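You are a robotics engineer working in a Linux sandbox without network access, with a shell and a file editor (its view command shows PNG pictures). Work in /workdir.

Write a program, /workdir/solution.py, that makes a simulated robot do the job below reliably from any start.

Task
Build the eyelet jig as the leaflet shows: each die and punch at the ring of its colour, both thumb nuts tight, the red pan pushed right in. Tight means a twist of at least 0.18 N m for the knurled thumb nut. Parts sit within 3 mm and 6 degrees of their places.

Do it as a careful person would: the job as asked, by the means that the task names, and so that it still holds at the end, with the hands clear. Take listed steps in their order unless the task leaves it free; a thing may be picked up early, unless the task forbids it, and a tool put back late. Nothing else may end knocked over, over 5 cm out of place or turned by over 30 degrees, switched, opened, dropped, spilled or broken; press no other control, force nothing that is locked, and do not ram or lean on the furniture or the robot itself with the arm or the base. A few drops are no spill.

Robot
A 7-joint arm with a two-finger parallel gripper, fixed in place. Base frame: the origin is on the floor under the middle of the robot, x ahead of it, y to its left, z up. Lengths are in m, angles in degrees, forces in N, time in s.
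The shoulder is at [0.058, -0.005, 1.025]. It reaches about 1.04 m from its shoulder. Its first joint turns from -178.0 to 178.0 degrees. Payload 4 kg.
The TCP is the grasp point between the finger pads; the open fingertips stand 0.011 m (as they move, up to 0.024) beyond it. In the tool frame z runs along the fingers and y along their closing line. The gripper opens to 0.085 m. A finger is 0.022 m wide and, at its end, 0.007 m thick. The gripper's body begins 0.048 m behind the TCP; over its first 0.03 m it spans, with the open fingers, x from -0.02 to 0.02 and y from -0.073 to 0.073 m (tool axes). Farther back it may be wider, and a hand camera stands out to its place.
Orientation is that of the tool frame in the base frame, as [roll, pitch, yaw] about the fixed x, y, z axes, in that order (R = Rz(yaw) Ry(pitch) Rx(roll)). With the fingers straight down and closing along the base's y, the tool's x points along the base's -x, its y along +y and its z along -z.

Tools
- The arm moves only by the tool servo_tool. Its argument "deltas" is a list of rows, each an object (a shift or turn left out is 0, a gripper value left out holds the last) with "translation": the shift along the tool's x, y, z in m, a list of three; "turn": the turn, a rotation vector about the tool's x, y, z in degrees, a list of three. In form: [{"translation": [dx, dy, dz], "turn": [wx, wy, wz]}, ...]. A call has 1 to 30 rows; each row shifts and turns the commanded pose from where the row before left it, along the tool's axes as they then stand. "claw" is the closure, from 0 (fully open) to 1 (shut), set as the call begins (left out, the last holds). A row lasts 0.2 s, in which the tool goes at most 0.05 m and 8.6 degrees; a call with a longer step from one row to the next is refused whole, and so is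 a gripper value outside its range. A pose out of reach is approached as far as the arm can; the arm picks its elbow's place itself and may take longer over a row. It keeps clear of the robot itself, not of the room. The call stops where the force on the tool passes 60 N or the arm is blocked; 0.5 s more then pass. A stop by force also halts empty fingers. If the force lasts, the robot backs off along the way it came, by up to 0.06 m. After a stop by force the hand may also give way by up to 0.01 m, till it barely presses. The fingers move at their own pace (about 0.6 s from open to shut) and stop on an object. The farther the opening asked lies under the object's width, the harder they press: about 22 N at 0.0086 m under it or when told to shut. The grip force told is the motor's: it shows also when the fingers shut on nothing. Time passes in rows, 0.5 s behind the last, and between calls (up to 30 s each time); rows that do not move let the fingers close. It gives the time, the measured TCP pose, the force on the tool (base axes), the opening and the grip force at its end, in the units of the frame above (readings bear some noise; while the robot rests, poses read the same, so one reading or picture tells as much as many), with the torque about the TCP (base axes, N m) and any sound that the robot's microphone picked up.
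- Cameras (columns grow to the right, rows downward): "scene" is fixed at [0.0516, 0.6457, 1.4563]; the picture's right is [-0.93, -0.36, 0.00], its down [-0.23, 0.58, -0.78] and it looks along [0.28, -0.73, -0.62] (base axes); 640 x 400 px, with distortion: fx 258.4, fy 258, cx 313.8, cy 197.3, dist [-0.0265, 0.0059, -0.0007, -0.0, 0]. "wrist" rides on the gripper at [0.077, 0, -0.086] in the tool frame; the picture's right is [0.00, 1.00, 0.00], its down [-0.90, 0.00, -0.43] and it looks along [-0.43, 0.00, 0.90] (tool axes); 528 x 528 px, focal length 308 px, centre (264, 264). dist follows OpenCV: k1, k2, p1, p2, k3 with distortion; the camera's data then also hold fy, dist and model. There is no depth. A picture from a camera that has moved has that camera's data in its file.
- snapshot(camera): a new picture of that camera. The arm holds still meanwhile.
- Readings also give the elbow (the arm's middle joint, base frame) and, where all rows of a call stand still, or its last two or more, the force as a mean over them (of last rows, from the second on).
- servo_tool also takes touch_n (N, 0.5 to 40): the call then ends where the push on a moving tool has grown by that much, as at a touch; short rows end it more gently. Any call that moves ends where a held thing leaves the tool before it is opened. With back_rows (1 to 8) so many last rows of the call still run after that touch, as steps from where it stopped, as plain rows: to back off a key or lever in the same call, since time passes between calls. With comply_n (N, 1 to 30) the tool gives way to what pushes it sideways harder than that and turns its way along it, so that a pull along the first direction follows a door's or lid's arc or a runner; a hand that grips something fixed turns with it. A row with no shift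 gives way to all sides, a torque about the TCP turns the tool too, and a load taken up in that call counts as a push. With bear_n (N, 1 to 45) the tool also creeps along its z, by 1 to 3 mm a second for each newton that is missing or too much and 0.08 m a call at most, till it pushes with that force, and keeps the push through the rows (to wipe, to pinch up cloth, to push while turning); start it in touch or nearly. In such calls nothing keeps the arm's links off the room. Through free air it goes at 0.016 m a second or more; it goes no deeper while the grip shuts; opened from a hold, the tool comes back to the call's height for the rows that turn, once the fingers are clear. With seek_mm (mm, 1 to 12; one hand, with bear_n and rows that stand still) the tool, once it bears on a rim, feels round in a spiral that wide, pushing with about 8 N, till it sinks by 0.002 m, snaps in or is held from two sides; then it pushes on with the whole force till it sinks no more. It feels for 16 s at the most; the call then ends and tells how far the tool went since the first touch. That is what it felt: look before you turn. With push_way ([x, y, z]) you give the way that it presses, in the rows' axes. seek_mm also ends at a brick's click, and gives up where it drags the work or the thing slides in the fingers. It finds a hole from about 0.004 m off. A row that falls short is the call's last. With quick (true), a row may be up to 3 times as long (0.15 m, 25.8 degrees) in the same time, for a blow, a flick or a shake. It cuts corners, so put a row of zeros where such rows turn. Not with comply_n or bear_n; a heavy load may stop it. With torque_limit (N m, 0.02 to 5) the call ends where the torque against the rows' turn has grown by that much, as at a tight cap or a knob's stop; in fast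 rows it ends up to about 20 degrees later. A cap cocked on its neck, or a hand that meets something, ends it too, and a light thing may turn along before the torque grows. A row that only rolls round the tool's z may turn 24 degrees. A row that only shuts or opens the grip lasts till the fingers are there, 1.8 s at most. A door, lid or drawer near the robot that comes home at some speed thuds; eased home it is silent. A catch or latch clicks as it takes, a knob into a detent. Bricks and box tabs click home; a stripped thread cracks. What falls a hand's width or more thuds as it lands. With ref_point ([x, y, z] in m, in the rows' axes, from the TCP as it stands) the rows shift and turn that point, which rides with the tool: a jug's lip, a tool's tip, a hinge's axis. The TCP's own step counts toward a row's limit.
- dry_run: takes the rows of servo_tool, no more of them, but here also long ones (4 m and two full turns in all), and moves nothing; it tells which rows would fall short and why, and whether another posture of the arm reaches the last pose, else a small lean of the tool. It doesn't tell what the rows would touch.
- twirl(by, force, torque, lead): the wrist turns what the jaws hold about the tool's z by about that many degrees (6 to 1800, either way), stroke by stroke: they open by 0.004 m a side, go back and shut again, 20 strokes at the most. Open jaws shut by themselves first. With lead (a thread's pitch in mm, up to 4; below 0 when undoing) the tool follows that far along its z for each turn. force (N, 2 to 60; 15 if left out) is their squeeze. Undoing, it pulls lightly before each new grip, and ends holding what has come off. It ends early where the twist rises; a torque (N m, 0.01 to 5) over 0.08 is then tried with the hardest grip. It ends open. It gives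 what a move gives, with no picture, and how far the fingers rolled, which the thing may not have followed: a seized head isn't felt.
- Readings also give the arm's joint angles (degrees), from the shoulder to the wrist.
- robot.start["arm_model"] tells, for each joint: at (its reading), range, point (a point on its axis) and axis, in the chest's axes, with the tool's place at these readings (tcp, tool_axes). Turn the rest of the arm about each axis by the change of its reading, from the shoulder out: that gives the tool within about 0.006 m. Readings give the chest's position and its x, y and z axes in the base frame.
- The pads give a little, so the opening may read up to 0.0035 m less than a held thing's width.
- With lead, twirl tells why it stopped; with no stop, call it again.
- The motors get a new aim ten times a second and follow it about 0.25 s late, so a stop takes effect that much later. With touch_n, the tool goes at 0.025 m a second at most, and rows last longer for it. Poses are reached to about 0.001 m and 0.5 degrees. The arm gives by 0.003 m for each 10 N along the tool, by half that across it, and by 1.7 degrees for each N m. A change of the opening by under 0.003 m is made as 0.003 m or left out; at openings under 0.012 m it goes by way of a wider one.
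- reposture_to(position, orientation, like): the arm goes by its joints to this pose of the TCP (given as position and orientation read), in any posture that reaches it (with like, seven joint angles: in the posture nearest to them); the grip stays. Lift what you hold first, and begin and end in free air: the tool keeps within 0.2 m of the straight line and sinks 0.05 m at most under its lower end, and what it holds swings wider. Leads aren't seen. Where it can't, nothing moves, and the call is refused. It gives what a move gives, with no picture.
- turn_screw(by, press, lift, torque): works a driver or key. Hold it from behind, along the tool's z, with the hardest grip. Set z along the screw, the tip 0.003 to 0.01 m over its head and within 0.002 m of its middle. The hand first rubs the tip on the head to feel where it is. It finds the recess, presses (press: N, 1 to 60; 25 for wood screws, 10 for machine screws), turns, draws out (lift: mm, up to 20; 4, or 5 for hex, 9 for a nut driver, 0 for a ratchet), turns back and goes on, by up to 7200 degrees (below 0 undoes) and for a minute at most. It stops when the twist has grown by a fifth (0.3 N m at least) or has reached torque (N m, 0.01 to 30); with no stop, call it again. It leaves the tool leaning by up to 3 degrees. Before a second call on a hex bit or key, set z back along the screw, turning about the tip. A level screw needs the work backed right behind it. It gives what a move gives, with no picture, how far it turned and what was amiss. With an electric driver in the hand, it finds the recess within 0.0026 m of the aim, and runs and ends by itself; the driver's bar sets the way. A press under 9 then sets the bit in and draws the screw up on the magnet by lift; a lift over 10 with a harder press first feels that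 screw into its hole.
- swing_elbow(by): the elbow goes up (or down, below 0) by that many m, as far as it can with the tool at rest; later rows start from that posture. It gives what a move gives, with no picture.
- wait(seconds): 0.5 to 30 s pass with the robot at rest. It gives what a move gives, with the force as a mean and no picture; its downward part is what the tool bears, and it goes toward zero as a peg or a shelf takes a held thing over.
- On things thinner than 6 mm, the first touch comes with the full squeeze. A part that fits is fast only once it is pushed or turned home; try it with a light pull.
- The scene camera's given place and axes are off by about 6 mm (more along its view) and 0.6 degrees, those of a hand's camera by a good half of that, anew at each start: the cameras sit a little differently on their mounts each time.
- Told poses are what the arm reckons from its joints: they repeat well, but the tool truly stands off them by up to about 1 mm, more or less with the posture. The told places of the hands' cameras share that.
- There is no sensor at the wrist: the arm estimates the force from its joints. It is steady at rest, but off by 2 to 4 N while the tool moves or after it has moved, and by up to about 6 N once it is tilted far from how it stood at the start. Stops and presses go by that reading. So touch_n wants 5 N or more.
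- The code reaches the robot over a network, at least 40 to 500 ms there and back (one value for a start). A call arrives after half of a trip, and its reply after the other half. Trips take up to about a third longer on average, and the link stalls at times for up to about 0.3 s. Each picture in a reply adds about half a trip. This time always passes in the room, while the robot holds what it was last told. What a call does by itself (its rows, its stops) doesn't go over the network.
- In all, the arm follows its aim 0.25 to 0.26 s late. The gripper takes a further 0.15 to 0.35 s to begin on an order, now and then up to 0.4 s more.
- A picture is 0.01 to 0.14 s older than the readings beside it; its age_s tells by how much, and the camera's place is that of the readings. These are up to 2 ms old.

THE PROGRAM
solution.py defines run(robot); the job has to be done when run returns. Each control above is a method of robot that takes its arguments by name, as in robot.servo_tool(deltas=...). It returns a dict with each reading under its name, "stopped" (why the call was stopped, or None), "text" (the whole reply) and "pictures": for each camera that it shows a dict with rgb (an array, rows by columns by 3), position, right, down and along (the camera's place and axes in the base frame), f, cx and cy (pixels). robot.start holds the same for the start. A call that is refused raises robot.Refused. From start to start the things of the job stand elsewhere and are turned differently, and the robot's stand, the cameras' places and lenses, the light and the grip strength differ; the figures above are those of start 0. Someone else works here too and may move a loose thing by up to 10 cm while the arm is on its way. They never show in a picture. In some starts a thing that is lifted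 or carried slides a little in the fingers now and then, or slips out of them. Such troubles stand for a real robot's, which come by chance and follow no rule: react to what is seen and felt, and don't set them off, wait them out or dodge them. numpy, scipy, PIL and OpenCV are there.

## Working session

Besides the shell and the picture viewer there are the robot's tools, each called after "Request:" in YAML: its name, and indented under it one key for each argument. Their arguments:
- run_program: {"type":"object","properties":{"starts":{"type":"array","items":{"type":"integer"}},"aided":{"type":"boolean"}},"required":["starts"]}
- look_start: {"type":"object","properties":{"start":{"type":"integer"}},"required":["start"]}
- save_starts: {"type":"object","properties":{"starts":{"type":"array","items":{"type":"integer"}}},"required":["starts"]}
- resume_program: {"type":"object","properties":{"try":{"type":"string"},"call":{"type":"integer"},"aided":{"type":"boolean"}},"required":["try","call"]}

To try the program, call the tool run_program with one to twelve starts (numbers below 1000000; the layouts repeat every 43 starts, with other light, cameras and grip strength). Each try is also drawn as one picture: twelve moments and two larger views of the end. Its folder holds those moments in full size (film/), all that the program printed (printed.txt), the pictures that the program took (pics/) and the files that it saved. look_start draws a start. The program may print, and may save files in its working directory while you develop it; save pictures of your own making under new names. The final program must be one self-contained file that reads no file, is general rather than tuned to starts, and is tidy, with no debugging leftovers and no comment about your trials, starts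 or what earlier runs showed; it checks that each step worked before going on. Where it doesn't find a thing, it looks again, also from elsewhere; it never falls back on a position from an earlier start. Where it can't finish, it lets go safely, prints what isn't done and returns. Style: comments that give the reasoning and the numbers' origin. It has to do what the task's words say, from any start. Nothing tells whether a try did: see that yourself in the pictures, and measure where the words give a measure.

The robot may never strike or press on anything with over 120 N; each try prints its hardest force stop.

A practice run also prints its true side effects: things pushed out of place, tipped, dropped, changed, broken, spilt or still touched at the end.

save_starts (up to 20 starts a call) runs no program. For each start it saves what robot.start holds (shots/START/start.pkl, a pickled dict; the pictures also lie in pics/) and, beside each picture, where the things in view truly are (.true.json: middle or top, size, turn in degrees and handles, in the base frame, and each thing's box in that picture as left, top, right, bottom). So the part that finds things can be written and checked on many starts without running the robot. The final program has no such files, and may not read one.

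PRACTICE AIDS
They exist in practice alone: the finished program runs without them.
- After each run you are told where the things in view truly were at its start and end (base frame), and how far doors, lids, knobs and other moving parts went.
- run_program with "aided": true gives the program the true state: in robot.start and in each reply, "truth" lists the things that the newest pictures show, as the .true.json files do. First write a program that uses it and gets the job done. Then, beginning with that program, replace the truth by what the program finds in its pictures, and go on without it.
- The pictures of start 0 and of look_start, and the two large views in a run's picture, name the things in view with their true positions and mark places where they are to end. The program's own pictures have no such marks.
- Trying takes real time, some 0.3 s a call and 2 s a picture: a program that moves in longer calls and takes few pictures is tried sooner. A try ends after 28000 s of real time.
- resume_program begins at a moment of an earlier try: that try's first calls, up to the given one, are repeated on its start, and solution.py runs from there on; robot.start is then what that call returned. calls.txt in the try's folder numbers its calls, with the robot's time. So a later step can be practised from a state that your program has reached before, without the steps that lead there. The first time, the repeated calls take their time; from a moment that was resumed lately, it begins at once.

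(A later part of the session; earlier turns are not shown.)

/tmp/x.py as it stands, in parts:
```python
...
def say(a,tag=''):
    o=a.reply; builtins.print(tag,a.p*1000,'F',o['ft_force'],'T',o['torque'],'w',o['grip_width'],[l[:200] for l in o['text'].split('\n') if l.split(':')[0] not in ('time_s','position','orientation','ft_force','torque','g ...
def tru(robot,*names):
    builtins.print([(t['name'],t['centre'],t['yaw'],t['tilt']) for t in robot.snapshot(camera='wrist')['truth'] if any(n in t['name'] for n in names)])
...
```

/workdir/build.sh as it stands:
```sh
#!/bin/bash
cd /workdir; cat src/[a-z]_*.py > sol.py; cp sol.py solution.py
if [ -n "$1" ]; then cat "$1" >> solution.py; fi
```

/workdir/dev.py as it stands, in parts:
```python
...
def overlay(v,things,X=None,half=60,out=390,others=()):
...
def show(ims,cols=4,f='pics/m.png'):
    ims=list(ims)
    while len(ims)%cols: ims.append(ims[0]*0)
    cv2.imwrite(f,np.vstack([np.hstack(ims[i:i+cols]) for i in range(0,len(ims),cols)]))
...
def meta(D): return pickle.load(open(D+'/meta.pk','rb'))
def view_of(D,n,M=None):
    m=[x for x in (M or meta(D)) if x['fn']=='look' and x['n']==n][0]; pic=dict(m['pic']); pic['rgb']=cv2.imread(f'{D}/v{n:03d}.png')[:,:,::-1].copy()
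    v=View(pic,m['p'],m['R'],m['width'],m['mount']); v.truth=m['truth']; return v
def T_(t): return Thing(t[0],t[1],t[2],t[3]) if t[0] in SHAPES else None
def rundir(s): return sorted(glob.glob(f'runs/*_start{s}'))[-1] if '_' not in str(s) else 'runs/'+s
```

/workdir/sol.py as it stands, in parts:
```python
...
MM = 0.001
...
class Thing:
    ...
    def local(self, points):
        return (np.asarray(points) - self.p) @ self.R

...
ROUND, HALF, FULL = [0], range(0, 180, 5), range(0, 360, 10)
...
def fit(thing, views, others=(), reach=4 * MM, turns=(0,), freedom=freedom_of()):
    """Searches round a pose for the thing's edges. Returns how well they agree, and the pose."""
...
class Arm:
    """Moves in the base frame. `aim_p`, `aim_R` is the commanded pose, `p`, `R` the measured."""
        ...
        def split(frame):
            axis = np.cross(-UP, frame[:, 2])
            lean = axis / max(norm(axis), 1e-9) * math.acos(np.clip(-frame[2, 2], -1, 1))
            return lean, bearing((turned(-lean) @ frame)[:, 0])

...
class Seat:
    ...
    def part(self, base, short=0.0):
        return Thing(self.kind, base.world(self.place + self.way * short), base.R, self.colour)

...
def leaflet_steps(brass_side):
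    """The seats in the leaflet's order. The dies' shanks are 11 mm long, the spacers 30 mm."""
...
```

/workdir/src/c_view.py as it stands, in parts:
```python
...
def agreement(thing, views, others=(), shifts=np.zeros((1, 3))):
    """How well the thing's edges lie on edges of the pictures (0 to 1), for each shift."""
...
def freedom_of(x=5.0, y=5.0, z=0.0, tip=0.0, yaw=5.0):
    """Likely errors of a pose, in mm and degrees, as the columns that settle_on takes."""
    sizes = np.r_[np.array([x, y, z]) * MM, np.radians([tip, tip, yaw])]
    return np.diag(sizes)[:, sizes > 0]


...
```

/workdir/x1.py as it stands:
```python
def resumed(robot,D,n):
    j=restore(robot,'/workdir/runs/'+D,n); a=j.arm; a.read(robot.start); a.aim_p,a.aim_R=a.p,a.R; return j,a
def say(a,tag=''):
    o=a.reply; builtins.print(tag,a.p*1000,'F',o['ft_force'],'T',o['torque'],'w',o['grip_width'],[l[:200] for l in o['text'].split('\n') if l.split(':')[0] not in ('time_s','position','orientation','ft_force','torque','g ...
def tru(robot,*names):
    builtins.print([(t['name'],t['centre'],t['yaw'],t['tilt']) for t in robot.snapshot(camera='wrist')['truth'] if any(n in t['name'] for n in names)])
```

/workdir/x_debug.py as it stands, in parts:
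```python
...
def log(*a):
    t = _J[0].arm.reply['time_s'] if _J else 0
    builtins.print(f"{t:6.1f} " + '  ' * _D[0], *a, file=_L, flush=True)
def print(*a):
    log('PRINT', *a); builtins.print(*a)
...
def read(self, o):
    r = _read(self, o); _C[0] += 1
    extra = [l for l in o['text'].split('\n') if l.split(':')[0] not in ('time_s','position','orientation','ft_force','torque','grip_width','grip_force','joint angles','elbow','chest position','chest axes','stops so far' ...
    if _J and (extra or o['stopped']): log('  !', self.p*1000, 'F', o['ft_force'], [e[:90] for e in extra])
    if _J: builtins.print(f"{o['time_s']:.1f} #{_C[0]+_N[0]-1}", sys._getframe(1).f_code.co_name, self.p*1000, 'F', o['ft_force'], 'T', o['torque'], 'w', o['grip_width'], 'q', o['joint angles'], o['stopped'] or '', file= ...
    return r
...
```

Request:
run_program:
  starts: [43,48,55,71]
  aided: true

```text
start 43: the program ran to its end; ended at 1004 s after 472 calls; force stops 0; side effects: none; picture: runs/018_start43/film.png
truly, at the start (base frame, m): eyelet jig base middle [0.746, 0.188, 0.787], turned 96.0 degrees; slug pan middle [0.614, 0.289, 0.747], turned 6.0 degrees; brass die middle [0.689, 0.312, 0.75], turned 2.0 degrees; brass punch middle [0.774, 0.428, 0.778], turned -90.0 degrees; black die middle [0.609, 0.378, 0.75], turned -79.0 degrees; black punch middle [0.753, 0.35, 0.773], turned 171.0 degrees; guide bridge middle [0.579, 0.06, 0.748], turned 141.0 degrees; spacer tube middle [0.639, 0.21, 0.755], turned 133.0 degrees; spacer tube middle [0.692, 0.056, 0.755], turned 166.0 degrees; knurled thumb nut middle [0.741, -0.002, 0.747], turned 2.0 degrees; knurled thumb nut middle [0.625, -0.065, 0.747], turned 160.0 degrees; red collar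 template middle [0.496, 0.579, 0.752], turned -65.0 degrees
truly, at the end (base frame, m): eyelet jig base middle [0.649, 0.153, 0.787], turned 105.0 degrees; slug pan middle [0.595, 0.299, 0.747], turned 105.0 degrees; brass die middle [0.689, 0.312, 0.75], turned 2.0 degrees; brass punch middle [0.774, 0.428, 0.778], turned -90.0 degrees; black die middle [0.609, 0.378, 0.75], turned -79.0 degrees; black punch middle [0.753, 0.35, 0.773], turned 171.0 degrees; guide bridge middle [0.579, 0.06, 0.748], turned 141.0 degrees; spacer tube middle [0.557, -0.026, 0.755], turned 103.0 degrees; spacer tube middle [0.692, 0.056, 0.755], turned 166.0 degrees; knurled thumb nut middle [0.625, -0.065, 0.747], turned 160.0 degrees; punch block middle [0.748, 0.403, 0.752], turned -90.0 degrees; eyelet jig leaflet middle [0.906, 0.2, 0.88], turned -90.0 degrees; small pocket template middle [0.657, 0.58, 0.752], turned -165.0 degrees; cuff template middle [0.737, 0.58, 0.752], turned -82.0 degrees
Setback: the base is not where it was
Setback: the base is not where it was
Setback: the pan is not where it was
Setback: the base is not where it was
Setback: the base is not where it was
Setback: the base is not where it was
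Setback: the base is not where it was
Setback: the base is not where it was
Setback: the base is not where it was
Not done: red pan, brass die, black die, steel spacer, steel spacer, steel bridge, steel nut, steel nut, brass punch, black punch
cpu 52 t 1003.5 looks 103 done 0

start 48: the program ran to its end; ended at 1600 s after 638 calls; force stops 0; side effects: none; picture: runs/018_start48/film.png
truly, at the start (base frame, m): eyelet jig base middle [0.66, 0.0, 0.787], turned -90.0 degrees; slug pan middle [0.508, 0.102, 0.747], turned -17.0 degrees; brass die middle [0.594, 0.128, 0.75], turned 115.0 degrees; brass punch middle [0.834, 0.19, 0.773], turned 40.0 degrees; black die middle [0.584, 0.288, 0.75], turned -134.0 degrees; black punch middle [0.713, 0.177, 0.773], turned -150.0 degrees; guide bridge middle [0.5, -0.101, 0.748], turned -93.0 degrees; spacer tube middle [0.576, -0.169, 0.755], turned -122.0 degrees; spacer tube middle [0.511, -0.234, 0.755], turned -83.0 degrees; knurled thumb nut middle [0.692, -0.13, 0.747], turned -134.0 degrees; knurled thumb nut middle [0.621, -0.161, 0.747], turned 109.0 degrees; punch block middle [0.624, 0.183, 0.752], turned -94.0 degrees; red collar template middle [0.446, 0.379, 0.752], turned -65.0 degrees; large pocket template middle [0.527, 0.38, 0.752], turned 10.0 degrees
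truly, at the end (base frame, m): eyelet jig base middle [0.629, 0.027, 0.787], turned -100.0 degrees; slug pan middle [0.624, 0.029, 0.753], turned -100.0 degrees; brass die middle [0.645, 0.044, 0.775], turned 91.0 degrees; brass punch middle [0.645, 0.044, 0.819], turned 15.0 degrees; black die middle [0.638, 0.006, 0.775], turned -89.0 degrees; black punch middle [0.638, 0.007, 0.819], turned -160.0 degrees; guide bridge middle [0.642, 0.025, 0.814], turned -100.0 degrees; spacer tube middle [0.653, 0.091, 0.791], turned -88.0 degrees; spacer tube middle [0.63, -0.04, 0.791], turned -49.0 degrees; knurled thumb nut middle [0.653, 0.09, 0.829], turned -139.0 degrees; knurled thumb nut middle [0.63, -0.04, 0.829], turned 87.0 degrees; punch block middle [0.624, 0.183, 0.752], turned -94.0 degrees; eyelet jig leaflet middle [0.853, -0.057, 0.88], turned -89.0 degrees; tension disc middle [0.549, -0.33, 0.761], turned 90.0 degrees; tension disc middle [0.653, -0.33, 0.761], turned 90.0 degrees; small pocket template middle [0.607, 0.38, 0.752], turned -165.0 degrees
Setback: the base is not where it was
Setback: the base is not where it was
Setback: the base is not where it was
Setback: the base is not where it was
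Setback: the base is not where it was
Setback: the nut is not in its seat
The jig is built.
cpu 68 t 1599.8 looks 120 done 10

start 55: the program ran to its end; ended at 1137 s after 420 calls; force stops 0; side effects: none; picture: runs/018_start55/film.png
truly, at the start (base frame, m): eyelet jig base middle [0.71, 0.1, 0.787], turned -90.0 degrees; slug pan middle [0.591, 0.18, 0.747], turned 53.0 degrees; brass die middle [0.667, 0.205, 0.75], turned -46.0 degrees; brass punch middle [0.823, 0.335, 0.773], turned 94.0 degrees; black die middle [0.618, 0.324, 0.75], turned 128.0 degrees; black punch middle [0.737, 0.231, 0.778], turned -99.0 degrees; guide bridge middle [0.582, -0.017, 0.748], turned -87.0 degrees; spacer tube middle [0.74, -0.155, 0.755], turned 158.0 degrees; spacer tube middle [0.711, -0.028, 0.755], turned 148.0 degrees; knurled thumb nut middle [0.711, -0.104, 0.747], turned 97.0 degrees; knurled thumb nut middle [0.672, -0.158, 0.747], turned -121.0 degrees; tension disc middle [0.599, -0.23, 0.761], turned 90.0 degrees; tension disc middle [0.651, -0.23, 0.761], turned 90.0 degrees; tension disc middle [0.599, -0.28, 0.758], turned 90.0 degrees; tension disc middle [0.651, -0.28, 0.758], turned 90.0 degrees; tension disc middle [0.703, -0.23, 0.761], turned 90.0 degrees
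truly, at the end (base frame, m): eyelet jig base middle [0.71, 0.1, 0.787], turned -90.0 degrees; slug pan middle [0.704, 0.1, 0.753], turned -90.0 degrees; brass die middle [0.722, 0.12, 0.775], turned 23.0 degrees; brass punch middle [0.722, 0.119, 0.819], turned 79.0 degrees; black die middle [0.722, 0.081, 0.775], turned 98.0 degrees; black punch middle [0.722, 0.082, 0.819], turned -115.0 degrees; guide bridge middle [0.722, 0.1, 0.814], turned -90.0 degrees; spacer tube middle [0.722, 0.166, 0.791], turned 173.0 degrees; spacer tube middle [0.722, 0.034, 0.791], turned 163.0 degrees; knurled thumb nut middle [0.722, 0.166, 0.829], turned 88.0 degrees; knurled thumb nut middle [0.722, 0.034, 0.829], turned -129.0 degrees; eyelet jig leaflet middle [0.87, 0.062, 0.88], turned -90.0 degrees; punch block middle [0.715, 0.26, 0.752], turned -99.0 degrees; tension disc middle [0.651, -0.23, 0.761], turned 90.0 degrees; tension disc middle [0.703, -0.23, 0.761], turned 90.0 degrees; tension disc middle [0.599, -0.23, 0.761], turned 90.0 degrees
Setback: the brass die has shifted in the fingers
The jig is built.
cpu 69 t 1136.4 looks 84 done 10

start 71: the program ran to its end; ended at 1082 s after 430 calls; force stops 0; side effects: none; picture: runs/018_start71/film.png
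truly, at the start (base frame, m): eyelet jig base middle [0.66, 0.1, 0.787], turned -90.0 degrees; slug pan middle [0.531, 0.163, 0.747], turned -71.0 degrees; brass die middle [0.547, 0.169, 0.755], turned 150.0 degrees; brass punch middle [0.668, 0.345, 0.773], turned -20.0 degrees; black die middle [0.601, 0.278, 0.75], turned -34.0 degrees; black punch middle [0.676, 0.215, 0.773], turned -179.0 degrees; guide bridge middle [0.522, -0.087, 0.748], turned 77.0 degrees; spacer tube middle [0.58, 0.069, 0.755], turned -12.0 degrees; spacer tube middle [0.684, -0.035, 0.755], turned -50.0 degrees; knurled thumb nut middle [0.513, 0.056, 0.747], turned 30.0 degrees; knurled thumb nut middle [0.673, -0.132, 0.747], turned -175.0 degrees; tension disc middle [0.549, -0.28, 0.758], turned 90.0 degrees; tension disc middle [0.549, -0.23, 0.761], turned 90.0 degrees; tension disc middle [0.601, -0.28, 0.758], turned 90.0 degrees; tension disc middle [0.601, -0.23, 0.761], turned 90.0 degrees; eyelet bar middle [0.562, -0.46, 0.75], turned -88.0 degrees
truly, at the end (base frame, m): eyelet jig base middle [0.66, 0.1, 0.787], turned -90.0 degrees; slug pan middle [0.654, 0.1, 0.753], turned -90.0 degrees; brass die middle [0.672, 0.12, 0.775], turned 170.0 degrees; brass punch middle [0.672, 0.119, 0.819], turned -35.0 degrees; black die middle [0.671, 0.081, 0.775], turned -79.0 degrees; black punch middle [0.672, 0.082, 0.819], turned 165.0 degrees; guide bridge middle [0.672, 0.1, 0.814], turned 89.0 degrees; spacer tube middle [0.672, 0.035, 0.791], turned -13.0 degrees; spacer tube middle [0.672, 0.166, 0.791], turned -36.0 degrees; knurled thumb nut middle [0.672, 0.034, 0.829], turned 3.0 degrees; knurled thumb nut middle [0.672, 0.166, 0.829], turned -169.0 degrees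; eyelet jig leaflet middle [0.846, 0.073, 0.88], turned -91.0 degrees; punch block middle [0.672, 0.275, 0.752], turned -90.0 degrees; tension disc middle [0.601, -0.23, 0.761], turned 90.0 degrees; tension disc middle [0.653, -0.23, 0.761], turned 90.0 degrees; tension disc middle [0.549, -0.23, 0.761], turned 90.0 degrees
Setback: the die is not in its seat
Setback: the nut is not where it was
Setback: the nut is not in its seat
The jig is built.
cpu 48 t 1082.3 looks 76 done 10
```

```bash
cd /workdir; cut -c1-210 runs/018_start43/log.txt | grep -v "line_up\|let_go" | head -90
```

```text
   0.0  calibrate
   0.0    find_base
  27.2    fit_mount . .
  27.2      -> <base [734.3 184.8 735.9] y96 t0> [2.1 0.7 3.5] [ 0.3 -0.1  0.2]
  27.2    feel_height
  36.2        ! [709.9 182.5 799.5] F [0.4, 0.5, 0.8] ['stopped in row 14: the force on the tool changed by as much as was asked; the commanded po']
  39.1      -> <base [734.3 184.8 739.5] y96 t0>
  70.4    fit_mount . .
  70.4      -> <base [734.1 184.8 739.5] y96 t0> [2.5 1.1 0.9] [ 0.  -0.2  0.2]
  70.4  survey .
  70.4    take_stock . . 0.34
  70.4      fit base 0.80 d[ 0. -0. -0.] turn[-0. -0.  0.]
  70.4      measure [red pan 0] None a-0.16 p0.00
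  70.4      -> <base [734.  184.8 739.5] y96 t0> <bridge [578.6  58.7 739.5] y141 t0> <pan [612.5 299.7 739.5] y6 t0> <block [747.8 402.3 739.5] y0 t0> <spacer [639.2 208.6 739.5] y0 t0> <spacer [691.9  54.3 73
  70.4    -> [brass die -19]
  70.4  STEP 42
  70.4  put_aside <spacer [639.2 208.6 739.5] y0 t0> .
  70.4    pick <spacer [639.2 208.6 739.5] y0 t0> G(h-90 t0 held[ 0.   0.  28.8])
  70.4      take <spacer [639.2 208.6 739.5] y0 t0> G(h-90 t0 held[ 0.   0.  28.8]) .
 105.6        look 16
 105.6        fit spacer 0.84 d[-0.  -0.3 -0. ] turn[0. 0. 0.]
 113.3        -> w18.4 f30.3 held[ 0.4  0.  30.2]
 114.8    put_down Goal<spacer [557.2 -26.5 739.5] y-30 t0>
 118.0        look 17
 118.0        fit_held spacer 0.65 d[-0.8 -1.   0.1] turn[0. 0. 0.]
 125.4        ! [556.2 -26.4 769.5] F [-0.6, 0.8, 0.6] ['stopped in row 15: the force on the tool changed by as much as was asked; the commanded po']
 129.2      look 18
 129.2      fit spacer 0.77 d[ 0.8  0.3 -0. ] turn[0. 0. 0.]
 129.2  STEP 65
 129.2  slide <base [633.9 145.2 739.5] y106 t0> G(h96 t0 held[ 0.   0.  29.7])
 129.2    take <base [734.  184.8 739.5] y96 t0> G(h96 t0 held[ 0.   0.  29.7]) .
 147.5      look 19
 147.5      fit base 0.80 d[-0.3 -0.2 -0. ] turn[ 0. -0. -0.]
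 152.9      -> w74.8 f31.5 held[-0.3  0.  29.4]
 161.3    look_round .
 164.2      look 20
 169.3      look 21
 176.8      look 22
 183.3      look 23
 183.3      take_stock . . 0.08
 183.3        fit base 0.81 d[-0.1  0.2 -0. ] turn[0.  0.  0.1]
 183.3        measure [red pan 0] None a-0.19 p0.00
 183.3        -> <base [636.9 148.3 739.5] y105 t0> <bridge [578.6  58.7 739.5] y141 t0> <pan [612.5 299.7 739.5] y6 t0> <block [747.8 402.3 739.5] y0 t0> <spacer [691.9  54.3 739.5] y0 t0> <black punch [753.4 
 183.3  STEP 88
 183.3  put_aside <pan [612.5 299.7 739.5] y6 t0>
 183.3    pick <pan [612.5 299.7 739.5] y6 t0> G(h-84 t0 held[-45.  -0.  26.])
 183.3      take <pan [612.5 299.7 739.5] y6 t0> G(h-84 t0 held[-45.  -0.  26.]) .
 189.4        look 24
 189.4        fit pan 0.75 d[-1.1 -0.8 -0. ] turn[-0.  -0.   0.1]
 194.6        -> w12.0 f30.6 held[-44.6  -0.   25.4]
 196.0    put_down Goal<pan [582.6 294.1 739.5] y105 t0>
 203.5        look 25
 203.5        fit_held pan 0.57 d[-0.3  0.   0. ] turn[0. 0. 0.]
 212.4      look 26
 212.4      fit pan 0.82 d[-0.2  0.8  0. ] turn[-0.   0.  -0.6]
 212.4  STEP 104
 212.4  fit_in <pan [583.2 293.5 739.5] y106 t0> G(h16 t0 held[-49.   0.  28.]) Goal<pan [641.1 149.5 745.7] y105 t0> [red pan 0]
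 212.4    pick <pan [583.2 293.5 739.5] y106 t0> G(h16 t0 held[-49.   0.  28.])
 212.4      take <pan [583.2 293.5 739.5] y106 t0> G(h16 t0 held[-49.   0.  28.]) .
 214.7        look 27
 214.7        fit pan 0.84 d[ 0.1 -0.7 -0. ] turn[ 0.  -0.   0.8]
 222.2        -> w12.0 f31.1 held[-48.8   0.   27.6]
 227.3      look 28
 227.3      fit_held pan 0.56 d[-0.5  0.   0.1] turn[0. 0. 0.]
 227.3      fit base 0.00 d[-2.5  1.4  0. ] turn[0. 0. 0.]
 227.3  PRINT Setback: the base is not where it was
 227.3  recover
 230.3    look_round .
 237.7      look 29
 244.2      look 30
 251.3      look 31
 257.8      look 32
 257.8      take_stock . . 0.08
 257.8        fit base 0.81 d[-0.1 -0.   0. ] turn[0. 0. 0.]
 257.8        measure [red pan 0] None a-0.24 p0.00
 257.8        -> <base [637.  148.4 739.5] y105 t0> <bridge [578.6  58.7 739.5] y141 t0> <block [747.8 402.3 739.5] y0 t0> <spacer [691.9  54.3 739.5] y0 t0> <black punch [753.4 348.  739.5] y1 t0> <brass die [
 257.8    set_down
 274.8    look_round .
 282.9      look 33
 289.4      look 34
 296.6      look 35
 303.3      look 36
 303.3      take_stock . . 0.08
 303.3        fit base 0.83 d[-0.5 -0.3  0. ] turn[-0.   0.  -0.1]
 303.3        measure [red pan 0] None a-0.09 p0.00
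 303.3        -> <base [637.3 147.9 739.5] y105 t0> <bridge [578.6  58.7 739.5] y141 t0> <block [747.8 402.3 739.5] y0 t0> <spacer [691.9  54.3 739.5] y0 t0> <black punch [753.4 348.  739.5] y1 t0> <brass die [
 303.3  STEP 149
 303.3  fit_in <pan [572.8 296.5 739.5] y90 t0> G(h0 t0 held[-53.  -0.  26.]) Goal<pan [641.4 149.  745.7] y105 t0> [red pan 0]
 303.3    pick <pan [572.8 296.5 739.5] y90 t0> G(h0 t0 held[-53.  -0.  26.])
 303.3      take <pan [572.8 296.5 739.5] y90 t0> G(h0 t0 held[-53.  -0.  26.]) .
```

```bash
cd /workdir && cat vw.py dev.py
```

```text
# vw.py run n[:zoom] ... : pictures with the fits made in them
from dev import *
import sys
D=rundir(sys.argv[1]); M=meta(D); ims=[]
for a in sys.argv[2:]:
    n,*z=a.split(':'); n=int(n); v=view_of(D,n,M); F=[x for x in M if x['fn']!='look' and x['n']==n]; th=[T_(x['after']) for x in F]
    ims.append(overlay(v,th,th[0].middle if z and th else None,int(z[0]) if z else 60,500 if len(sys.argv)<6 else 390,[T_(o) for x in F[:1] for o in x['others'] if o[0] not in [t.kind for t in th]]))
show(ims,min(len(ims),3 if len(ims)<4 else 4))
import pickle,numpy as np,cv2,glob,json,os
import sol as S
from sol import *
np.set_printoptions(precision=2,suppress=True,linewidth=170)
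def load(f,mount,width=0.085):
    d=pickle.load(open(f,'rb')); v=View(d['pic'],d['p'],d['R'],d.get('width',width),mount); v.truth=d.get('truth'); v.name=f; return v
def overlay(v,things,X=None,half=60,out=390,others=()):
    if X is None: c=v.centre; half=264
    else: c=v.project(np.array(X))
    s=out/(2*half); M=np.array([[s,0,out/2-c[0]*s],[0,s,out/2-c[1]*s]])
    im=cv2.warpAffine((v.rgb*(0.6+0.4*v.clear[...,None])).astype('u1')[:,:,::-1],M,(out,out),flags=cv2.INTER_CUBIC)
    im=(255*(im/255.)**0.75).astype('u1')
    for t in things:
        p,n=v.outline(t,list(things)+list(others))
        if len(p):
            for u in v.project(t.world(p))@M[:,:2].T+M[:,2]: cv2.circle(im,tuple(np.round(u*16).astype(int)),14 if s>1.5 else 8,(255,0,255),-1,cv2.LINE_AA,4)
    return im
def show(ims,cols=4,f='pics/m.png'):
    ims=list(ims)
    while len(ims)%cols: ims.append(ims[0]*0)
    cv2.imwrite(f,np.vstack([np.hstack(ims[i:i+cols]) for i in range(0,len(ims),cols)]))
KINDS={'eyelet jig base':('base','blue'),'slug pan':('pan','red'),'brass die':('die','brass'),'black die':('die','black'),'brass punch':('punch','brass'),'black punch':('punch','black'),
       'guide bridge':('bridge','steel'),'spacer tube':('spacer','steel'),'knurled thumb nut':('nut','steel'),'punch block':('block','wood')}
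def from_truth(t):
    k,c=KINDS[t['name']]; R=rot(2,t['yaw'])@rot(0,t['tilt']); th=Thing(k,[0,0,0],R,c)
    return th.at(np.array(t['centre'])-R@th.shape.middle)
def dataset():
    return sorted(glob.glob('runs/01[12]_start*'),key=lambda s:int(s.split('start')[1]))
def truth_of(D):
    T={}
    for f in sorted(glob.glob(D+'/*.pkl')):
        for t in pickle.load(open(f,'rb'))['truth']: T[(t['name'],tuple(t['centre']))]=t
    return list(T.values())
def scene(D,pat='[CSW]*'):
    m=np.load(D+'/mount.npy'); mount=m[:6].copy(); T=truth_of(D)
    th=[from_truth(t) for t in T if t['name'] in KINDS]; th=[t.at(t.p+[0,0,m[6]-.74]) for t in th]
    return [load(f,mount) for f in sorted(glob.glob(D+'/'+pat+'.pkl'))],th,m[6],T
def layout_truth(s):
    T={}
    for k in (s,s+43):
        for c in('scene','wrist'):
            f=f'shots/{k}/pics/000_{c}.true.json'
            if os.path.exists(f):
                for t in json.load(open(f))['things']: T[(t['name'],tuple(t['centre']))]=t
    for D in dataset():
        if int(D.split('start')[1])%43==s:
            for t in truth_of(D): T[(t['name'],tuple(t['centre']))]=t
    return list(T.values())
PAL={GREEN:(70,130,70),BLUE:(220,120,30),RED:(40,40,230),WOOD:(70,140,200),BRASS:(0,240,255),GREY:(170,170,170),BROWN:(70,80,110)}
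def flagim(f):
    im=np.zeros(f.shape+(3,),'u1')
    for k,c in PAL.items(): im[f&k>0]=c
    im[f&DARK>0]=(60,0,60)
    return im
def meta(D): return pickle.load(open(D+'/meta.pk','rb'))
def view_of(D,n,M=None):
    m=[x for x in (M or meta(D)) if x['fn']=='look' and x['n']==n][0]; pic=dict(m['pic']); pic['rgb']=cv2.imread(f'{D}/v{n:03d}.png')[:,:,::-1].copy()
    v=View(pic,m['p'],m['R'],m['width'],m['mount']); v.truth=m['truth']; return v
def T_(t): return Thing(t[0],t[1],t[2],t[3]) if t[0] in SHAPES else None
def rundir(s): return sorted(glob.glob(f'runs/*_start{s}'))[-1] if '_' not in str(s) else 'runs/'+s
```

```bash
cd /workdir && cat > lg.sh <<'EOF'
#!/bin/bash
# lg.sh start [before] : the lines before each Setback
D=$(ls -d runs/*_start$1 | tail -1)
grep -v "line_up\|let_go\|      take <" $D/log.txt | grep -B${2:-4} "PRINT Setback\|Traceback" | cut -c1-${3:-150} | sed 's/  */ /g'
EOF
chmod +x lg.sh; for s in 48 55 71; do echo "== $s"; ./lg.sh $s; done; python3 vw.py 43 28 25 27
```

```text
== 48
 251.9 -> w22.0 f31.2 held[-22.4 0. 24.3]
 269.9 look 30
 269.9 fit_held black die 0.76 d[-0.2 0.6 0.1] turn[0. 0. 0.]
 269.9 fit base 0.32 d[-0.2 -1.5 -0.5] turn[ 0. -0. -0.]
 269.9 PRINT Setback: the base is not where it was
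--
 361.4 -> w22.0 f30.5 held[-21.9 0. 24. ]
 379.3 look 40
 379.3 fit_held black die 0.72 d[ 0.2 0.4 -0. ] turn[0. 0. 0.]
 379.3 fit base 0.40 d[ 0.8 -2.2 2.4] turn[ 0. -0. -0.]
 379.3 PRINT Setback: the base is not where it was
--
 466.9 -> w22.0 f30.4 held[-21.9 0. 24.1]
 484.6 look 50
 484.6 fit_held black die 0.74 d[0.3 0.5 0.1] turn[0. 0. 0.]
 484.6 fit base 0.32 d[ 0.8 -1.8 2.2] turn[ 0.9 -0. -0.3]
 484.6 PRINT Setback: the base is not where it was
--
 573.7 -> w22.0 f30.7 held[-22.7 0. 23.7]
 591.6 look 60
 591.6 fit_held black die 0.75 d[0.6 0.5 0.2] turn[0. 0. 0.]
 591.6 fit base 0.29 d[ 0.4 -2.9 1.3] turn[ 0.4 -0. -0.1]
 591.6 PRINT Setback: the base is not where it was
--
 682.0 -> w22.0 f30.4 held[-21.9 0. 24.4]
 699.9 look 70
 699.9 fit_held black die 0.70 d[0.2 0.4 0. ] turn[0. 0. 0.]
 699.9 fit base 0.28 d[ 0.7 -2.9 2.2] turn[ 0.7 -0. -0.3]
 699.9 PRINT Setback: the base is not where it was
--
1448.3 inspect [steel nut 66] 0.0
1451.5 look 104
1451.5 fit base 0.73 d[-0.4 0.1 -0. ] turn[ 0. -0. -0.]
1451.5 measure [steel nut 66] None a0.16 p0.98
1451.5 PRINT Setback: the nut is not in its seat
== 55
 202.3 fit brass die 0.67 d[-0.2 0.2 -0.1] turn[ 0.1 0. -0.3]
 212.6 -> w22.1 f22.9 held[20.7 -0. 31.4]
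 223.1 look 30
 223.1 fit_held brass die 0.00 d[0. 0. 0.] turn[0. 0. 0.]
 223.1 PRINT Setback: the brass die has shifted in the fingers
== 71
 214.7 inspect [black die 19] 0.0
 218.2 look 27
 218.2 fit base 0.79 d[ 0.2 0.1 -0. ] turn[-0. -0. -0.]
 218.2 measure [black die 19] None a0.76 p0.24
 218.2 PRINT Setback: the die is not in its seat
--
 395.7 fit_in <nut [ 673.3 -132.2 740.5] y-0 t0> G(h-90 t0 held[ 0. 0. 26.1]) Goal<nut [672.4 165. 822.5] y30 t0> [steel nut -66]
 395.7 pick <nut [ 673.3 -132.2 740.5] y-0 t0> G(h-90 t0 held[ 0. 0. 26.1])
 408.6 look 46
 408.6 fit nut 0.01 d[-3.3 2.1 0. ] turn[0. 0. 0.]
 408.6 PRINT Setback: the nut is not where it was
--
 926.1 inspect [steel nut 66] 0.0
 929.7 look 60
 929.7 fit base 0.65 d[ 0.6 0.2 -0. ] turn[0. 0. 0.1]
 929.7 measure [steel nut 66] None a0.38 p0.98
 929.7 PRINT Setback: the nut is not in its seat
```

View /workdir/pics/m.png

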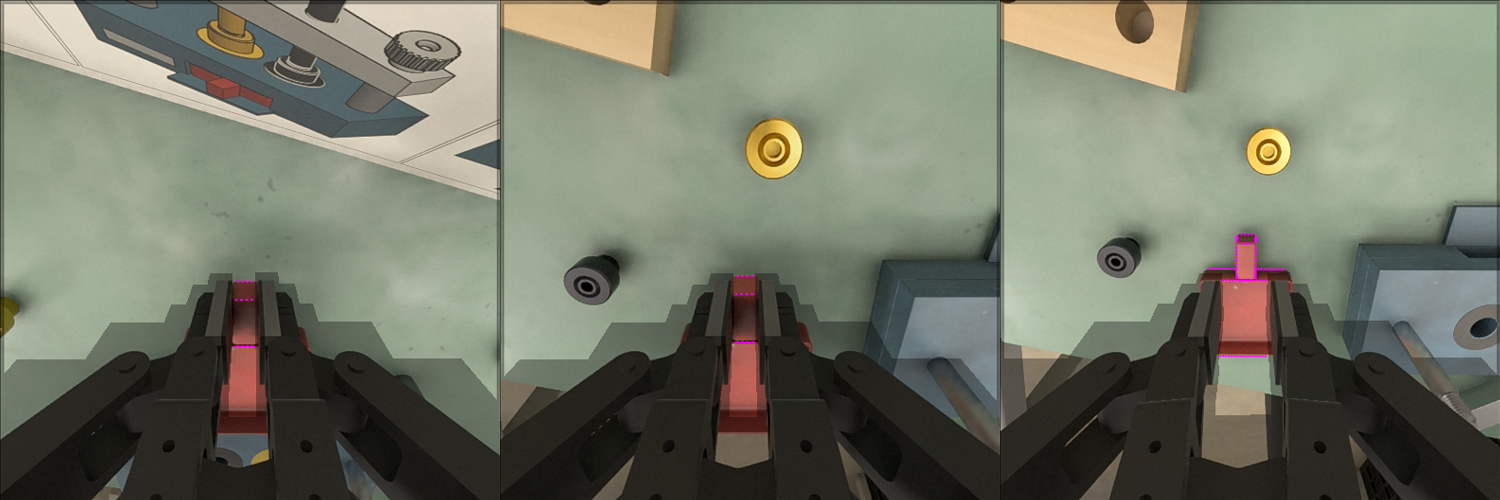

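```bash
cd /workdir && cat > vw.py <<'EOF'
# vw.py start n[:zoom] ... (or start/n[:zoom]) : pictures with the fits made in them
from dev import *
import sys
ims=[]; args=sys.argv[1:]
if '/' not in args[0]: args=[args[0]+'/'+a for a in args[1:]]
for a in args:
    r,a=a.split('/'); D=rundir(r); M=meta(D)
    n,*z=a.split(':'); n=int(n); v=view_of(D,n,M); F=[x for x in M if x['fn']!='look' and x['n']==n]; th=[T_(x['after']) for x in F]
    X=(th[0].middle if th and th[0].kind!='base' else v.tool_p+v.tool_R[:,2]*.04) if z else None
    ims.append(overlay(v,th,X,int(z[0]) if z else 60,450 if len(args)<7 else 360,[T_(o) for x in F[:1] for o in x['others'] if o[0] not in [t.kind for t in th]]))
show(ims,min(len(ims),3 if len(ims)<7 else 4))
EOF
python3 vw.py 48/30 55/30:120 71/27:80 71/46 48/104:80 71/60:80; grep -h "STEP\|fit_in\|put_aside\|slide" runs/018_start48/log.txt | cut -c1-170 | sed 's/  */ /g' | grep -v STEP | head -24
```

```text
 69.2 fit_in <pan [511.4 113.8 740. ] y-17 t0> G(h73 t0 held[53. -0. 26.]) Goal<pan [667.4 0.6 746.2] y-90 t0> [red pan 0]
 118.3 fit_in <brass die [593.3 128.8 740. ] y1 t0> G(h-90 t0 held[-7. -0. 36.7]) Goal<brass die [672.2 19.4 765. ] y-15 t0> [brass die -19]
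 165.0 put_aside <black die [583.3 288.4 760.7] y0 t180>
 236.4 fit_in <black die [520.4 225.7 746.2] y12 t69> G(h-79 t0 held[-21.8 0. 24.4]) Goal<black die [671.6 -18.4 765. ] y180 t0> [black die 19]
 335.1 fit_in <black die [520.6 225.5 746.6] y11 t71> G(h-80 t0 held[-22. 0. 24.]) Goal<black die [666.5 -13.4 765. ] y178 t0> [black die 19]
 444.2 fit_in <black die [520.9 226.6 746.5] y8 t70> G(h-81 t0 held[-21.9 0. 24.2]) Goal<black die [661.3 -9. 765. ] y177 t0> [black die 19]
 548.3 fit_in <black die [521.1 227.2 746.5] y8 t70> G(h-81 t0 held[-21.9 0. 24.2]) Goal<black die [655.7 -3.8 765. ] y176 t0> [black die 19]
 655.9 fit_in <black die [521.2 227.3 746.5] y8 t71> G(h-81 t0 held[-22. 0. 24.1]) Goal<black die [649.7 1.8 765. ] y175 t0> [black die 19]
 768.5 fit_in <black die [519. 59.2 751. ] y-0 t91> G(h-90 t-20 held[-22. -0. 26.1]) Goal<black die [644. 7.1 765. ] y174 t0> [black die 19]
 819.1 fit_in <spacer [ 575.6 -168.3 740. ] y0 t0> G(h-90 t0 held[ 0. 0. 37.8]) Goal<spacer [652.8 90. 776. ] y35 t0> [steel spacer -66]
 861.7 fit_in <spacer [ 510.3 -233.8 740. ] y0 t0> G(h-90 t0 held[ 0. 0. 28.8]) Goal<spacer [629.5 -39.6 776. ] y35 t0> [steel spacer 66]
 920.5 fit_in <bridge [ 500. -100.9 740. ] y87 t0> G(h87 t0 held[ 0. 0. 26.5]) Goal<bridge [641.1 25.7 806. ] y80 t0> [steel bridge 0]
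 957.1 fit_in <nut [ 692. -130. 740.] y0 t0> G(h-90 t0 held[ 0. 0. 26.1]) Goal<nut [652.7 90.1 822. ] y20 t0> [steel nut -66]
1209.2 fit_in <nut [ 620.6 -160.3 740. ] y0 t0> G(h-90 t0 held[ 0. 0. 26.1]) Goal<nut [629.5 -39.4 822. ] y5 t0> [steel nut 66]
1514.8 fit_in <brass punch [834.1 190.6 740. ] y0 t0> G(h135 t-38 held[35.4 0. 64.2]) Goal<brass punch [644.7 44.4 786. ] y20 t0> [brass punch -19]
1544.4 fit_in <black punch [713. 177.3 740. ] y1 t0> G(h-90 t0 held[ 0. 0. 67.4]) Goal<black punch [637.9 7.1 786. ] y-10 t0> [black punch 19]
```

View /workdir/pics/m.png

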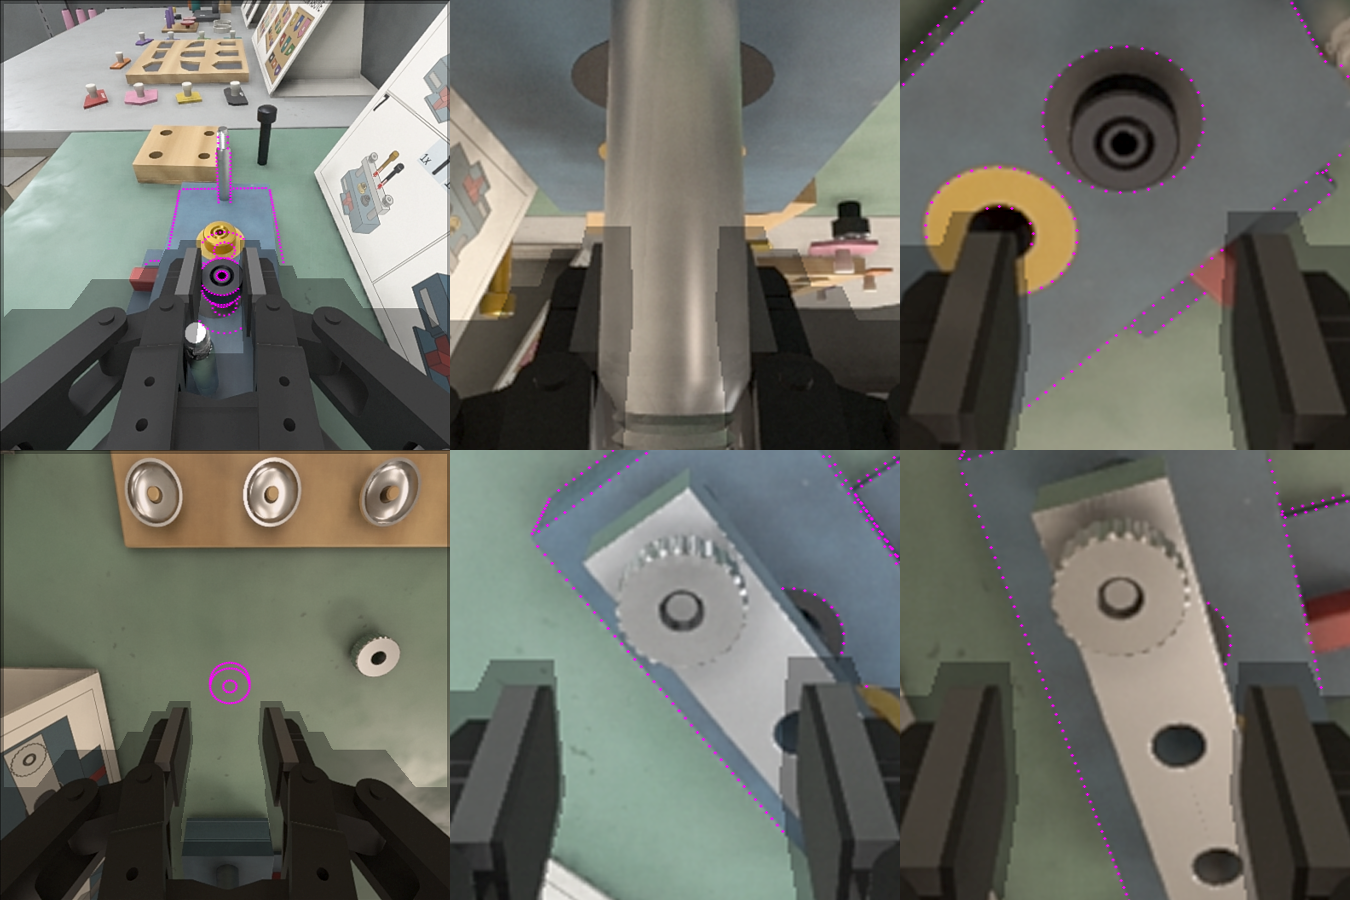

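```bash
cd /workdir && python3 - <<'EOF'
from dev import *
D=rundir(48); M=meta(D)
for m in M:
    if m['fn']=='look' and 28<=m['n']<=42:
        print(m['n'],[(t['centre'],t['yaw']) for t in m['truth'] if 'jig base' in t['name']], end='; ')
print()
EOF
awk '$1>250 && $1<276' runs/018_start48/moves.txt | cut -c1-200; grep -h measure runs/018_*/log.txt | grep -v "pan 0\] None" | sed 's/  */ /g' | cut -d' ' -f3- | sed 's/measure //' | sort | awk '{printf "%s | ", $0} END {print ""}'
```

```text
28 [([0.66, 0.0, 0.787], -90.0)]; 29 [([0.66, 0.0, 0.787], -90.0)]; 30 [([0.653, 0.009, 0.787], -93.0)]; 31 [([0.655, 0.005, 0.787], -92.0)]; 32 [([0.655, 0.005, 0.787], -92.0)]; 33 [([0.655, 0.005, 0.787], -92.0)]; 34 [([0.655, 0.005, 0.787], -92.0)]; 35 [([0.655, 0.005, 0.787], -92.0)]; 36 [([0.655, 0.005, 0.787], -92.0)]; 37 [([0.655, 0.005, 0.787], -92.0)]; 38 [([0.655, 0.005, 0.787], -92.0)]; 39 [([0.655, 0.005, 0.787], -92.0)]; 40 [([0.649, 0.013, 0.787], -95.0)]; 41 [([0.65, 0.01, 0.787], -93.0)]; 42 [([0.65, 0.01, 0.787], -93.0)]; 
250.8 #138 trim [524.5 203.6 770.5] F [-1.0, 0.9, -0.6] T [-0.15, -0.27, -0.07] w 0.0315 q [22.0, 45.9, -2.4, 93.4, 2.8, 40.7, -105.1] 
251.9 #139 grip [524.5 203.7 770.5] F [-1.0, 0.9, -0.5] T [-0.15, -0.28, -0.08] w 0.022 q [22.0, 45.9, -2.5, 93.4, 2.8, 40.7, -105.1] 
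253.3 #140 follow [524.5 203.9 800.4] F [0.2, 0.9, -2.1] T [-0.22, -0.12, -0.02] w 0.022 q [22.1, 42.9, -2.4, 92.5, 2.4, 44.6, -104.8] 
260.3 #141 follow [612.1  61.6 868.8] F [2.1, 1.3, 1.0] T [-0.3, 0.16, 0.1] w 0.022 q [-39.8, 62.8, -53.8, 76.5, 5.0, 59.9, 24.4] 
265.6 #142 follow [670.9 -33.5 811.1] F [4.2, -0.3, 1.2] T [-0.25, -0.08, 0.63] w 0.022 q [-41.8, 96.2, -75.7, 35.0, 13.3, 91.7, 104.8] 
269.9 #143 repose [668.9 -31.9 810.8] F [-4.9, 2.1, -0.7] T [-0.09, 0.01, 0.28] w 0.022 q [-28.5, 82.8, -2.2, 37.4, -55.6, 101.0, 127.8] 
270.9 #145 grip [668.9 -31.9 810.8] F [-4.9, 2.0, -0.9] T [-0.07, 0.02, 0.29] w 0.022 q [-28.5, 82.8, -2.2, 37.5, -55.6, 101.0, 127.8] 
272.4 #146 follow [670.5 -60.  823. ] F [-0.8, 14.2, -4.3] T [0.06, -0.16, 0.16] w 0.022 q [-30.5, 85.4, -2.7, 29.0, -55.3, 106.1, 124.2] 
[black die 19] 0.0 a0.61 p0.96 | [black die 19] 0.0 a0.67 p0.92 | [black die 19] 0.0 a0.70 p0.99 | [black die 19] 0.0 a0.78 p0.96 | [black die 19] None a0.00 p0.58 | [black die 19] None a0.02 p0.51 | [black die 19] None a0.09 p0.66 | [black die 19] None a0.11 p0.53 | [black die 19] None a0.12 p0.45 | [black die 19] None a0.12 p0.49 | [black die 19] None a0.12 p0.54 | [black die 19] None a0.12 p0.59 | [black die 19] None a0.12 p0.60 | [black die 19] None a0.14 p0.44 | [black die 19] None a0.76 p0.24 | [black punch 19] 0.0 a0.70 p0.98 | [black punch 19] 0.0 a0.71 p0.98 | [black punch 19] 0.0 a0.72 p0.98 | [black punch 19] 0.0 a0.74 p0.98 | [black punch 19] 0.0 a0.78 p0.90 | [black punch 19] 1.0 a0.73 p0.99 | [brass die -19] 0.0 a0.67 p0.92 | [brass die -19] 0.0 a0.74 p0.96 | [brass die -19] 0.0 a0.75 p0.96 | [brass die -19] None a0.11 p0.38 | [brass die -19] None a0.24 p0.42 | [brass die -19] None a0.26 p0.31 | [brass die -19] None a0.32 p0.31 | [brass punch -19] 0.0 a0.64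 p0.95 | [brass punch -19] 0.0 a0.65 p0.93 | [brass punch -19] 0.0 a0.70 p0.90 | [brass punch -19] 0.0 a0.75 p0.98 | [brass punch -19] 1.0 a0.63 p0.97 | [brass punch -19] 1.0 a0.71 p0.85 | [red pan 0] 0.0 a0.46 p0.78 | [red pan 0] 0.0 a0.47 p0.94 | [red pan 0] 0.0 a0.52 p0.81 | [red pan 0] 1.0 a0.70 p0.97 | [red pan 0] 2.0 a0.72 p0.97 | [red pan 0] 2.0 a0.74 p0.96 | [steel bridge 0] 0.0 a0.74 p0.96 | [steel bridge 0] 0.0 a0.76 p0.98 | [steel bridge 0] 0.0 a0.81 p0.98 | [steel nut -66] 0.0 a0.64 p0.98 | [steel nut -66] 0.0 a0.64 p0.98 | [steel nut -66] 0.0 a0.65 p0.98 | [steel nut -66] 6.9 a0.65 p0.98 | [steel nut -66] 7.0 a0.69 p0.98 | [steel nut -66] 7.1 a0.75 p0.98 | [steel nut 66] 0.0 a0.41 p0.98 | [steel nut 66] 0.0 a0.48 p0.97 | [steel nut 66] 0.0 a0.52 p0.98 | [steel nut 66] 0.0 a0.55 p0.98 | [steel nut 66] 0.0 a0.62 p0.98 | [steel nut 66] 7.2 a0.57 p0.98 | [steel nut 66] 7.4 a0.52 p0.98 | [steel nut 66] 7.4 a0.57 p0.98 | [steel nut 66] None a0.16 p0.98 | [steel nut 66] None a0.38 p0.98 | [steel spacer -66] 0.0 a0.70 p0.41 | [steel spacer -66] 0.0 a0.72 p0.37 | [steel spacer -66] 0.0 a0.73 p0.59 | [steel spacer 66] 0.0 a0.63 p0.49 | [steel spacer 66] 0.0 a0.70 p0.44 | [steel spacer 66] 0.0 a0.72 p0.39 | 
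```

```bash
cd /workdir && cat > t13.py <<'EOF'
from dev import *
ims=[]
for r,n in ((48,104),(71,60),(55,None)):
    D=rundir(r); M=meta(D)
    if n is None:
        n=[int(l.split()[-1]) for l,l2 in zip(open(D+'/log.txt').readlines(),open(D+'/log.txt').readlines()[2:]) if 'look' in l and 'nut 66] 0.0' in l2][0]
    v=view_of(D,n,M); F=[x for x in M if x['fn']=='check_base' and x['n']==n][0]; base=T_(F['after']); S=leaflet_steps(-1)
    others=[base]+[s.part(base) for s in S[:7]]; nut=S[7].part(base)
    sc,f=fit(nut,[v],others,3*MM,ROUND,freedom_of(2,2,yaw=0)); print(r,n,agreement(nut,[v],others),sc,base.local(f.p)*1000)
    ims.append(overlay(v,[nut,others[6]],nut.middle,45,450,others))
show(ims,3)
EOF
python3 t13.py
cat > x2.py <<'EOF'
def run(robot):
    a=Arm.__new__(Arm); a.robot=robot; a.read(robot.start); builtins.print(a.p*1000,a.reply['joint angles'],a.reply['elbow'],a.reply['time_s']); tru(robot,'jig base')
    for by in (0.3,0.3):
        a.read(robot.swing_elbow(by=by)); say(a,'swing'); builtins.print(a.reply['joint angles'],a.reply['elbow'],a.reply['time_s'],a.reply['orientation']); tru(robot,'jig base')
EOF
cat x_debug.py x1.py x2.py > /tmp/x.py; ./build.sh /tmp/x.py; sed -n 138,146p runs/018_start48/calls.txt | cut -c1-120
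```

```text
48 104 [0.16] 0.13220305824025752 [65.86 -0.16 82.  ]
71 60 [0.38] 0.35385254352340506 [66.45  0.22 82.  ]
55 74 [0.52] 0.5256150370822845 [66.29  0.38 82.  ]
138 250.8 s servo_tool
139 251.9 s servo_tool
140 253.3 s servo_tool
141 260.3 s servo_tool
142 265.6 s servo_tool
143 269.9 s reposture_to
144 270.0 s snapshot
145 270.9 s servo_tool
146 272.4 s servo_tool
```

View /workdir/pics/m.png

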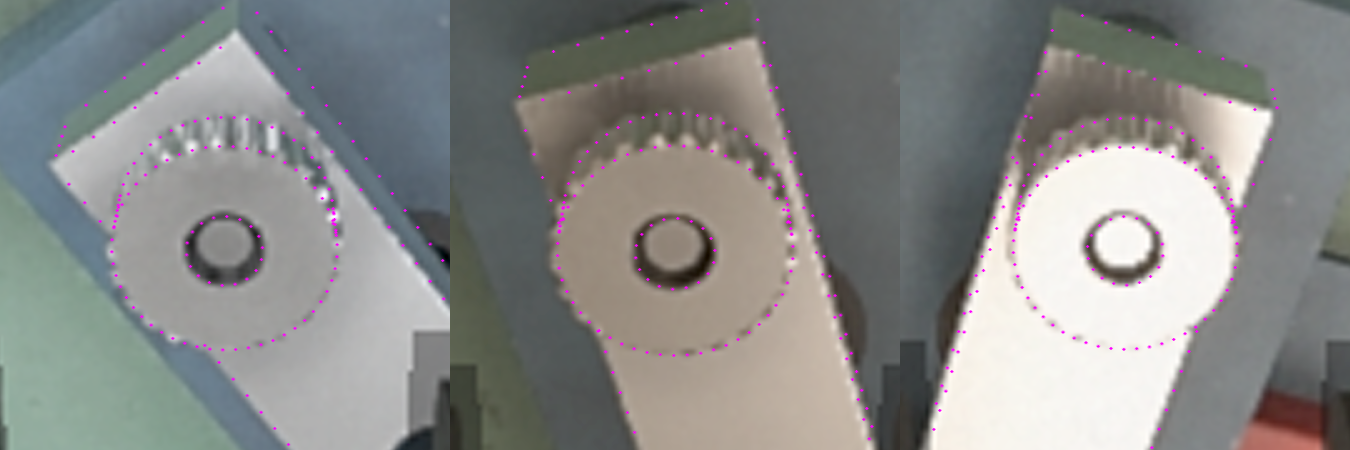

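Request:
resume_program:
  try: "018_start48"
  call: 142
  aided: true

```text
start 48: the program ran to its end; ended at 270 s after 5 calls; force stops 0; side effects: ej black die is still touched; picture: runs/019_start48/film.png
truly, at the start (base frame, m): eyelet jig base middle [0.66, 0.0, 0.787], turned -90.0 degrees; slug pan middle [0.508, 0.102, 0.747], turned -17.0 degrees; brass die middle [0.594, 0.128, 0.75], turned 115.0 degrees; brass punch middle [0.834, 0.19, 0.773], turned 40.0 degrees; black die middle [0.584, 0.288, 0.75], turned -134.0 degrees; black punch middle [0.713, 0.177, 0.773], turned -150.0 degrees; guide bridge middle [0.5, -0.101, 0.748], turned -93.0 degrees; spacer tube middle [0.576, -0.169, 0.755], turned -122.0 degrees; spacer tube middle [0.511, -0.234, 0.755], turned -83.0 degrees; knurled thumb nut middle [0.692, -0.13, 0.747], turned -134.0 degrees; knurled thumb nut middle [0.621, -0.161, 0.747], turned 109.0 degrees; punch block middle [0.624, 0.183, 0.752], turned -94.0 degrees; red collar template middle [0.446, 0.379, 0.752], turned -65.0 degrees; large pocket template middle [0.527, 0.38, 0.752], turned 10.0 degrees
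truly, at the end (base frame, m): eyelet jig base middle [0.66, 0.0, 0.787], turned -90.0 degrees; slug pan middle [0.654, 0.001, 0.753], turned -90.0 degrees; brass die middle [0.672, 0.019, 0.775], turned 101.0 degrees; brass punch middle [0.834, 0.19, 0.773], turned 40.0 degrees; black die middle [0.671, -0.019, 0.793], turned -80.0 degrees; black punch middle [0.713, 0.177, 0.773], turned -150.0 degrees; guide bridge middle [0.5, -0.101, 0.748], turned -93.0 degrees; spacer tube middle [0.576, -0.169, 0.755], turned -122.0 degrees; spacer tube middle [0.511, -0.234, 0.755], turned -83.0 degrees; knurled thumb nut middle [0.621, -0.161, 0.747], turned 109.0 degrees; eyelet jig leaflet middle [0.853, -0.057, 0.88], turned -89.0 degrees; punch block middle [0.624, 0.183, 0.752], turned -94.0 degrees; tension disc middle [0.653, -0.33, 0.761], turned 90.0 degrees; tension disc middle [0.705, -0.33, 0.761], turned 90.0 degrees; tension disc middle [0.549, -0.33, 0.761], turned 90.0 degrees; disc peg board middle [0.627, -0.355, 0.753], turned -90.0 degrees
[670.8 -33.4 811.2] [-41.8, 96.2, -75.7, 35.0, 13.3, 91.7, 104.8] [0.365, -0.287, 0.985] 265.6
[('eyelet jig base', [0.66, 0.0, 0.787], -90.0, 0)]
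swing [670.9 -33.4 811.7] F [3.5, -0.2, 0.0] T [-0.04, -0.25, 0.44] w 0.022 ['out of reach, approached as far as the arm can: row 1']
[-32.7, 84.4, -18.1, 36.1, -41.4, 97.0, 124.0] [0.4088, -0.231, 1.068] 268.6 [-179.7, -69.5, 89.6]
[('eyelet jig base', [0.66, 0.0, 0.787], -90.0, 0)]
swing [671.1 -33.6 811.8] F [3.9, -0.9, 0.0] T [-0.04, -0.15, 0.51] w 0.022 ['out of reach, approached as far as the arm can: row 1']
[-29.8, 83.4, -6.7, 36.4, -51.8, 100.1, 126.8] [0.4202, -0.2131, 1.0738] 270.0 [-179.7, -69.5, 89.6]
[('eyelet jig base', [0.66, 0.0, 0.787], -90.0, 0)]
```

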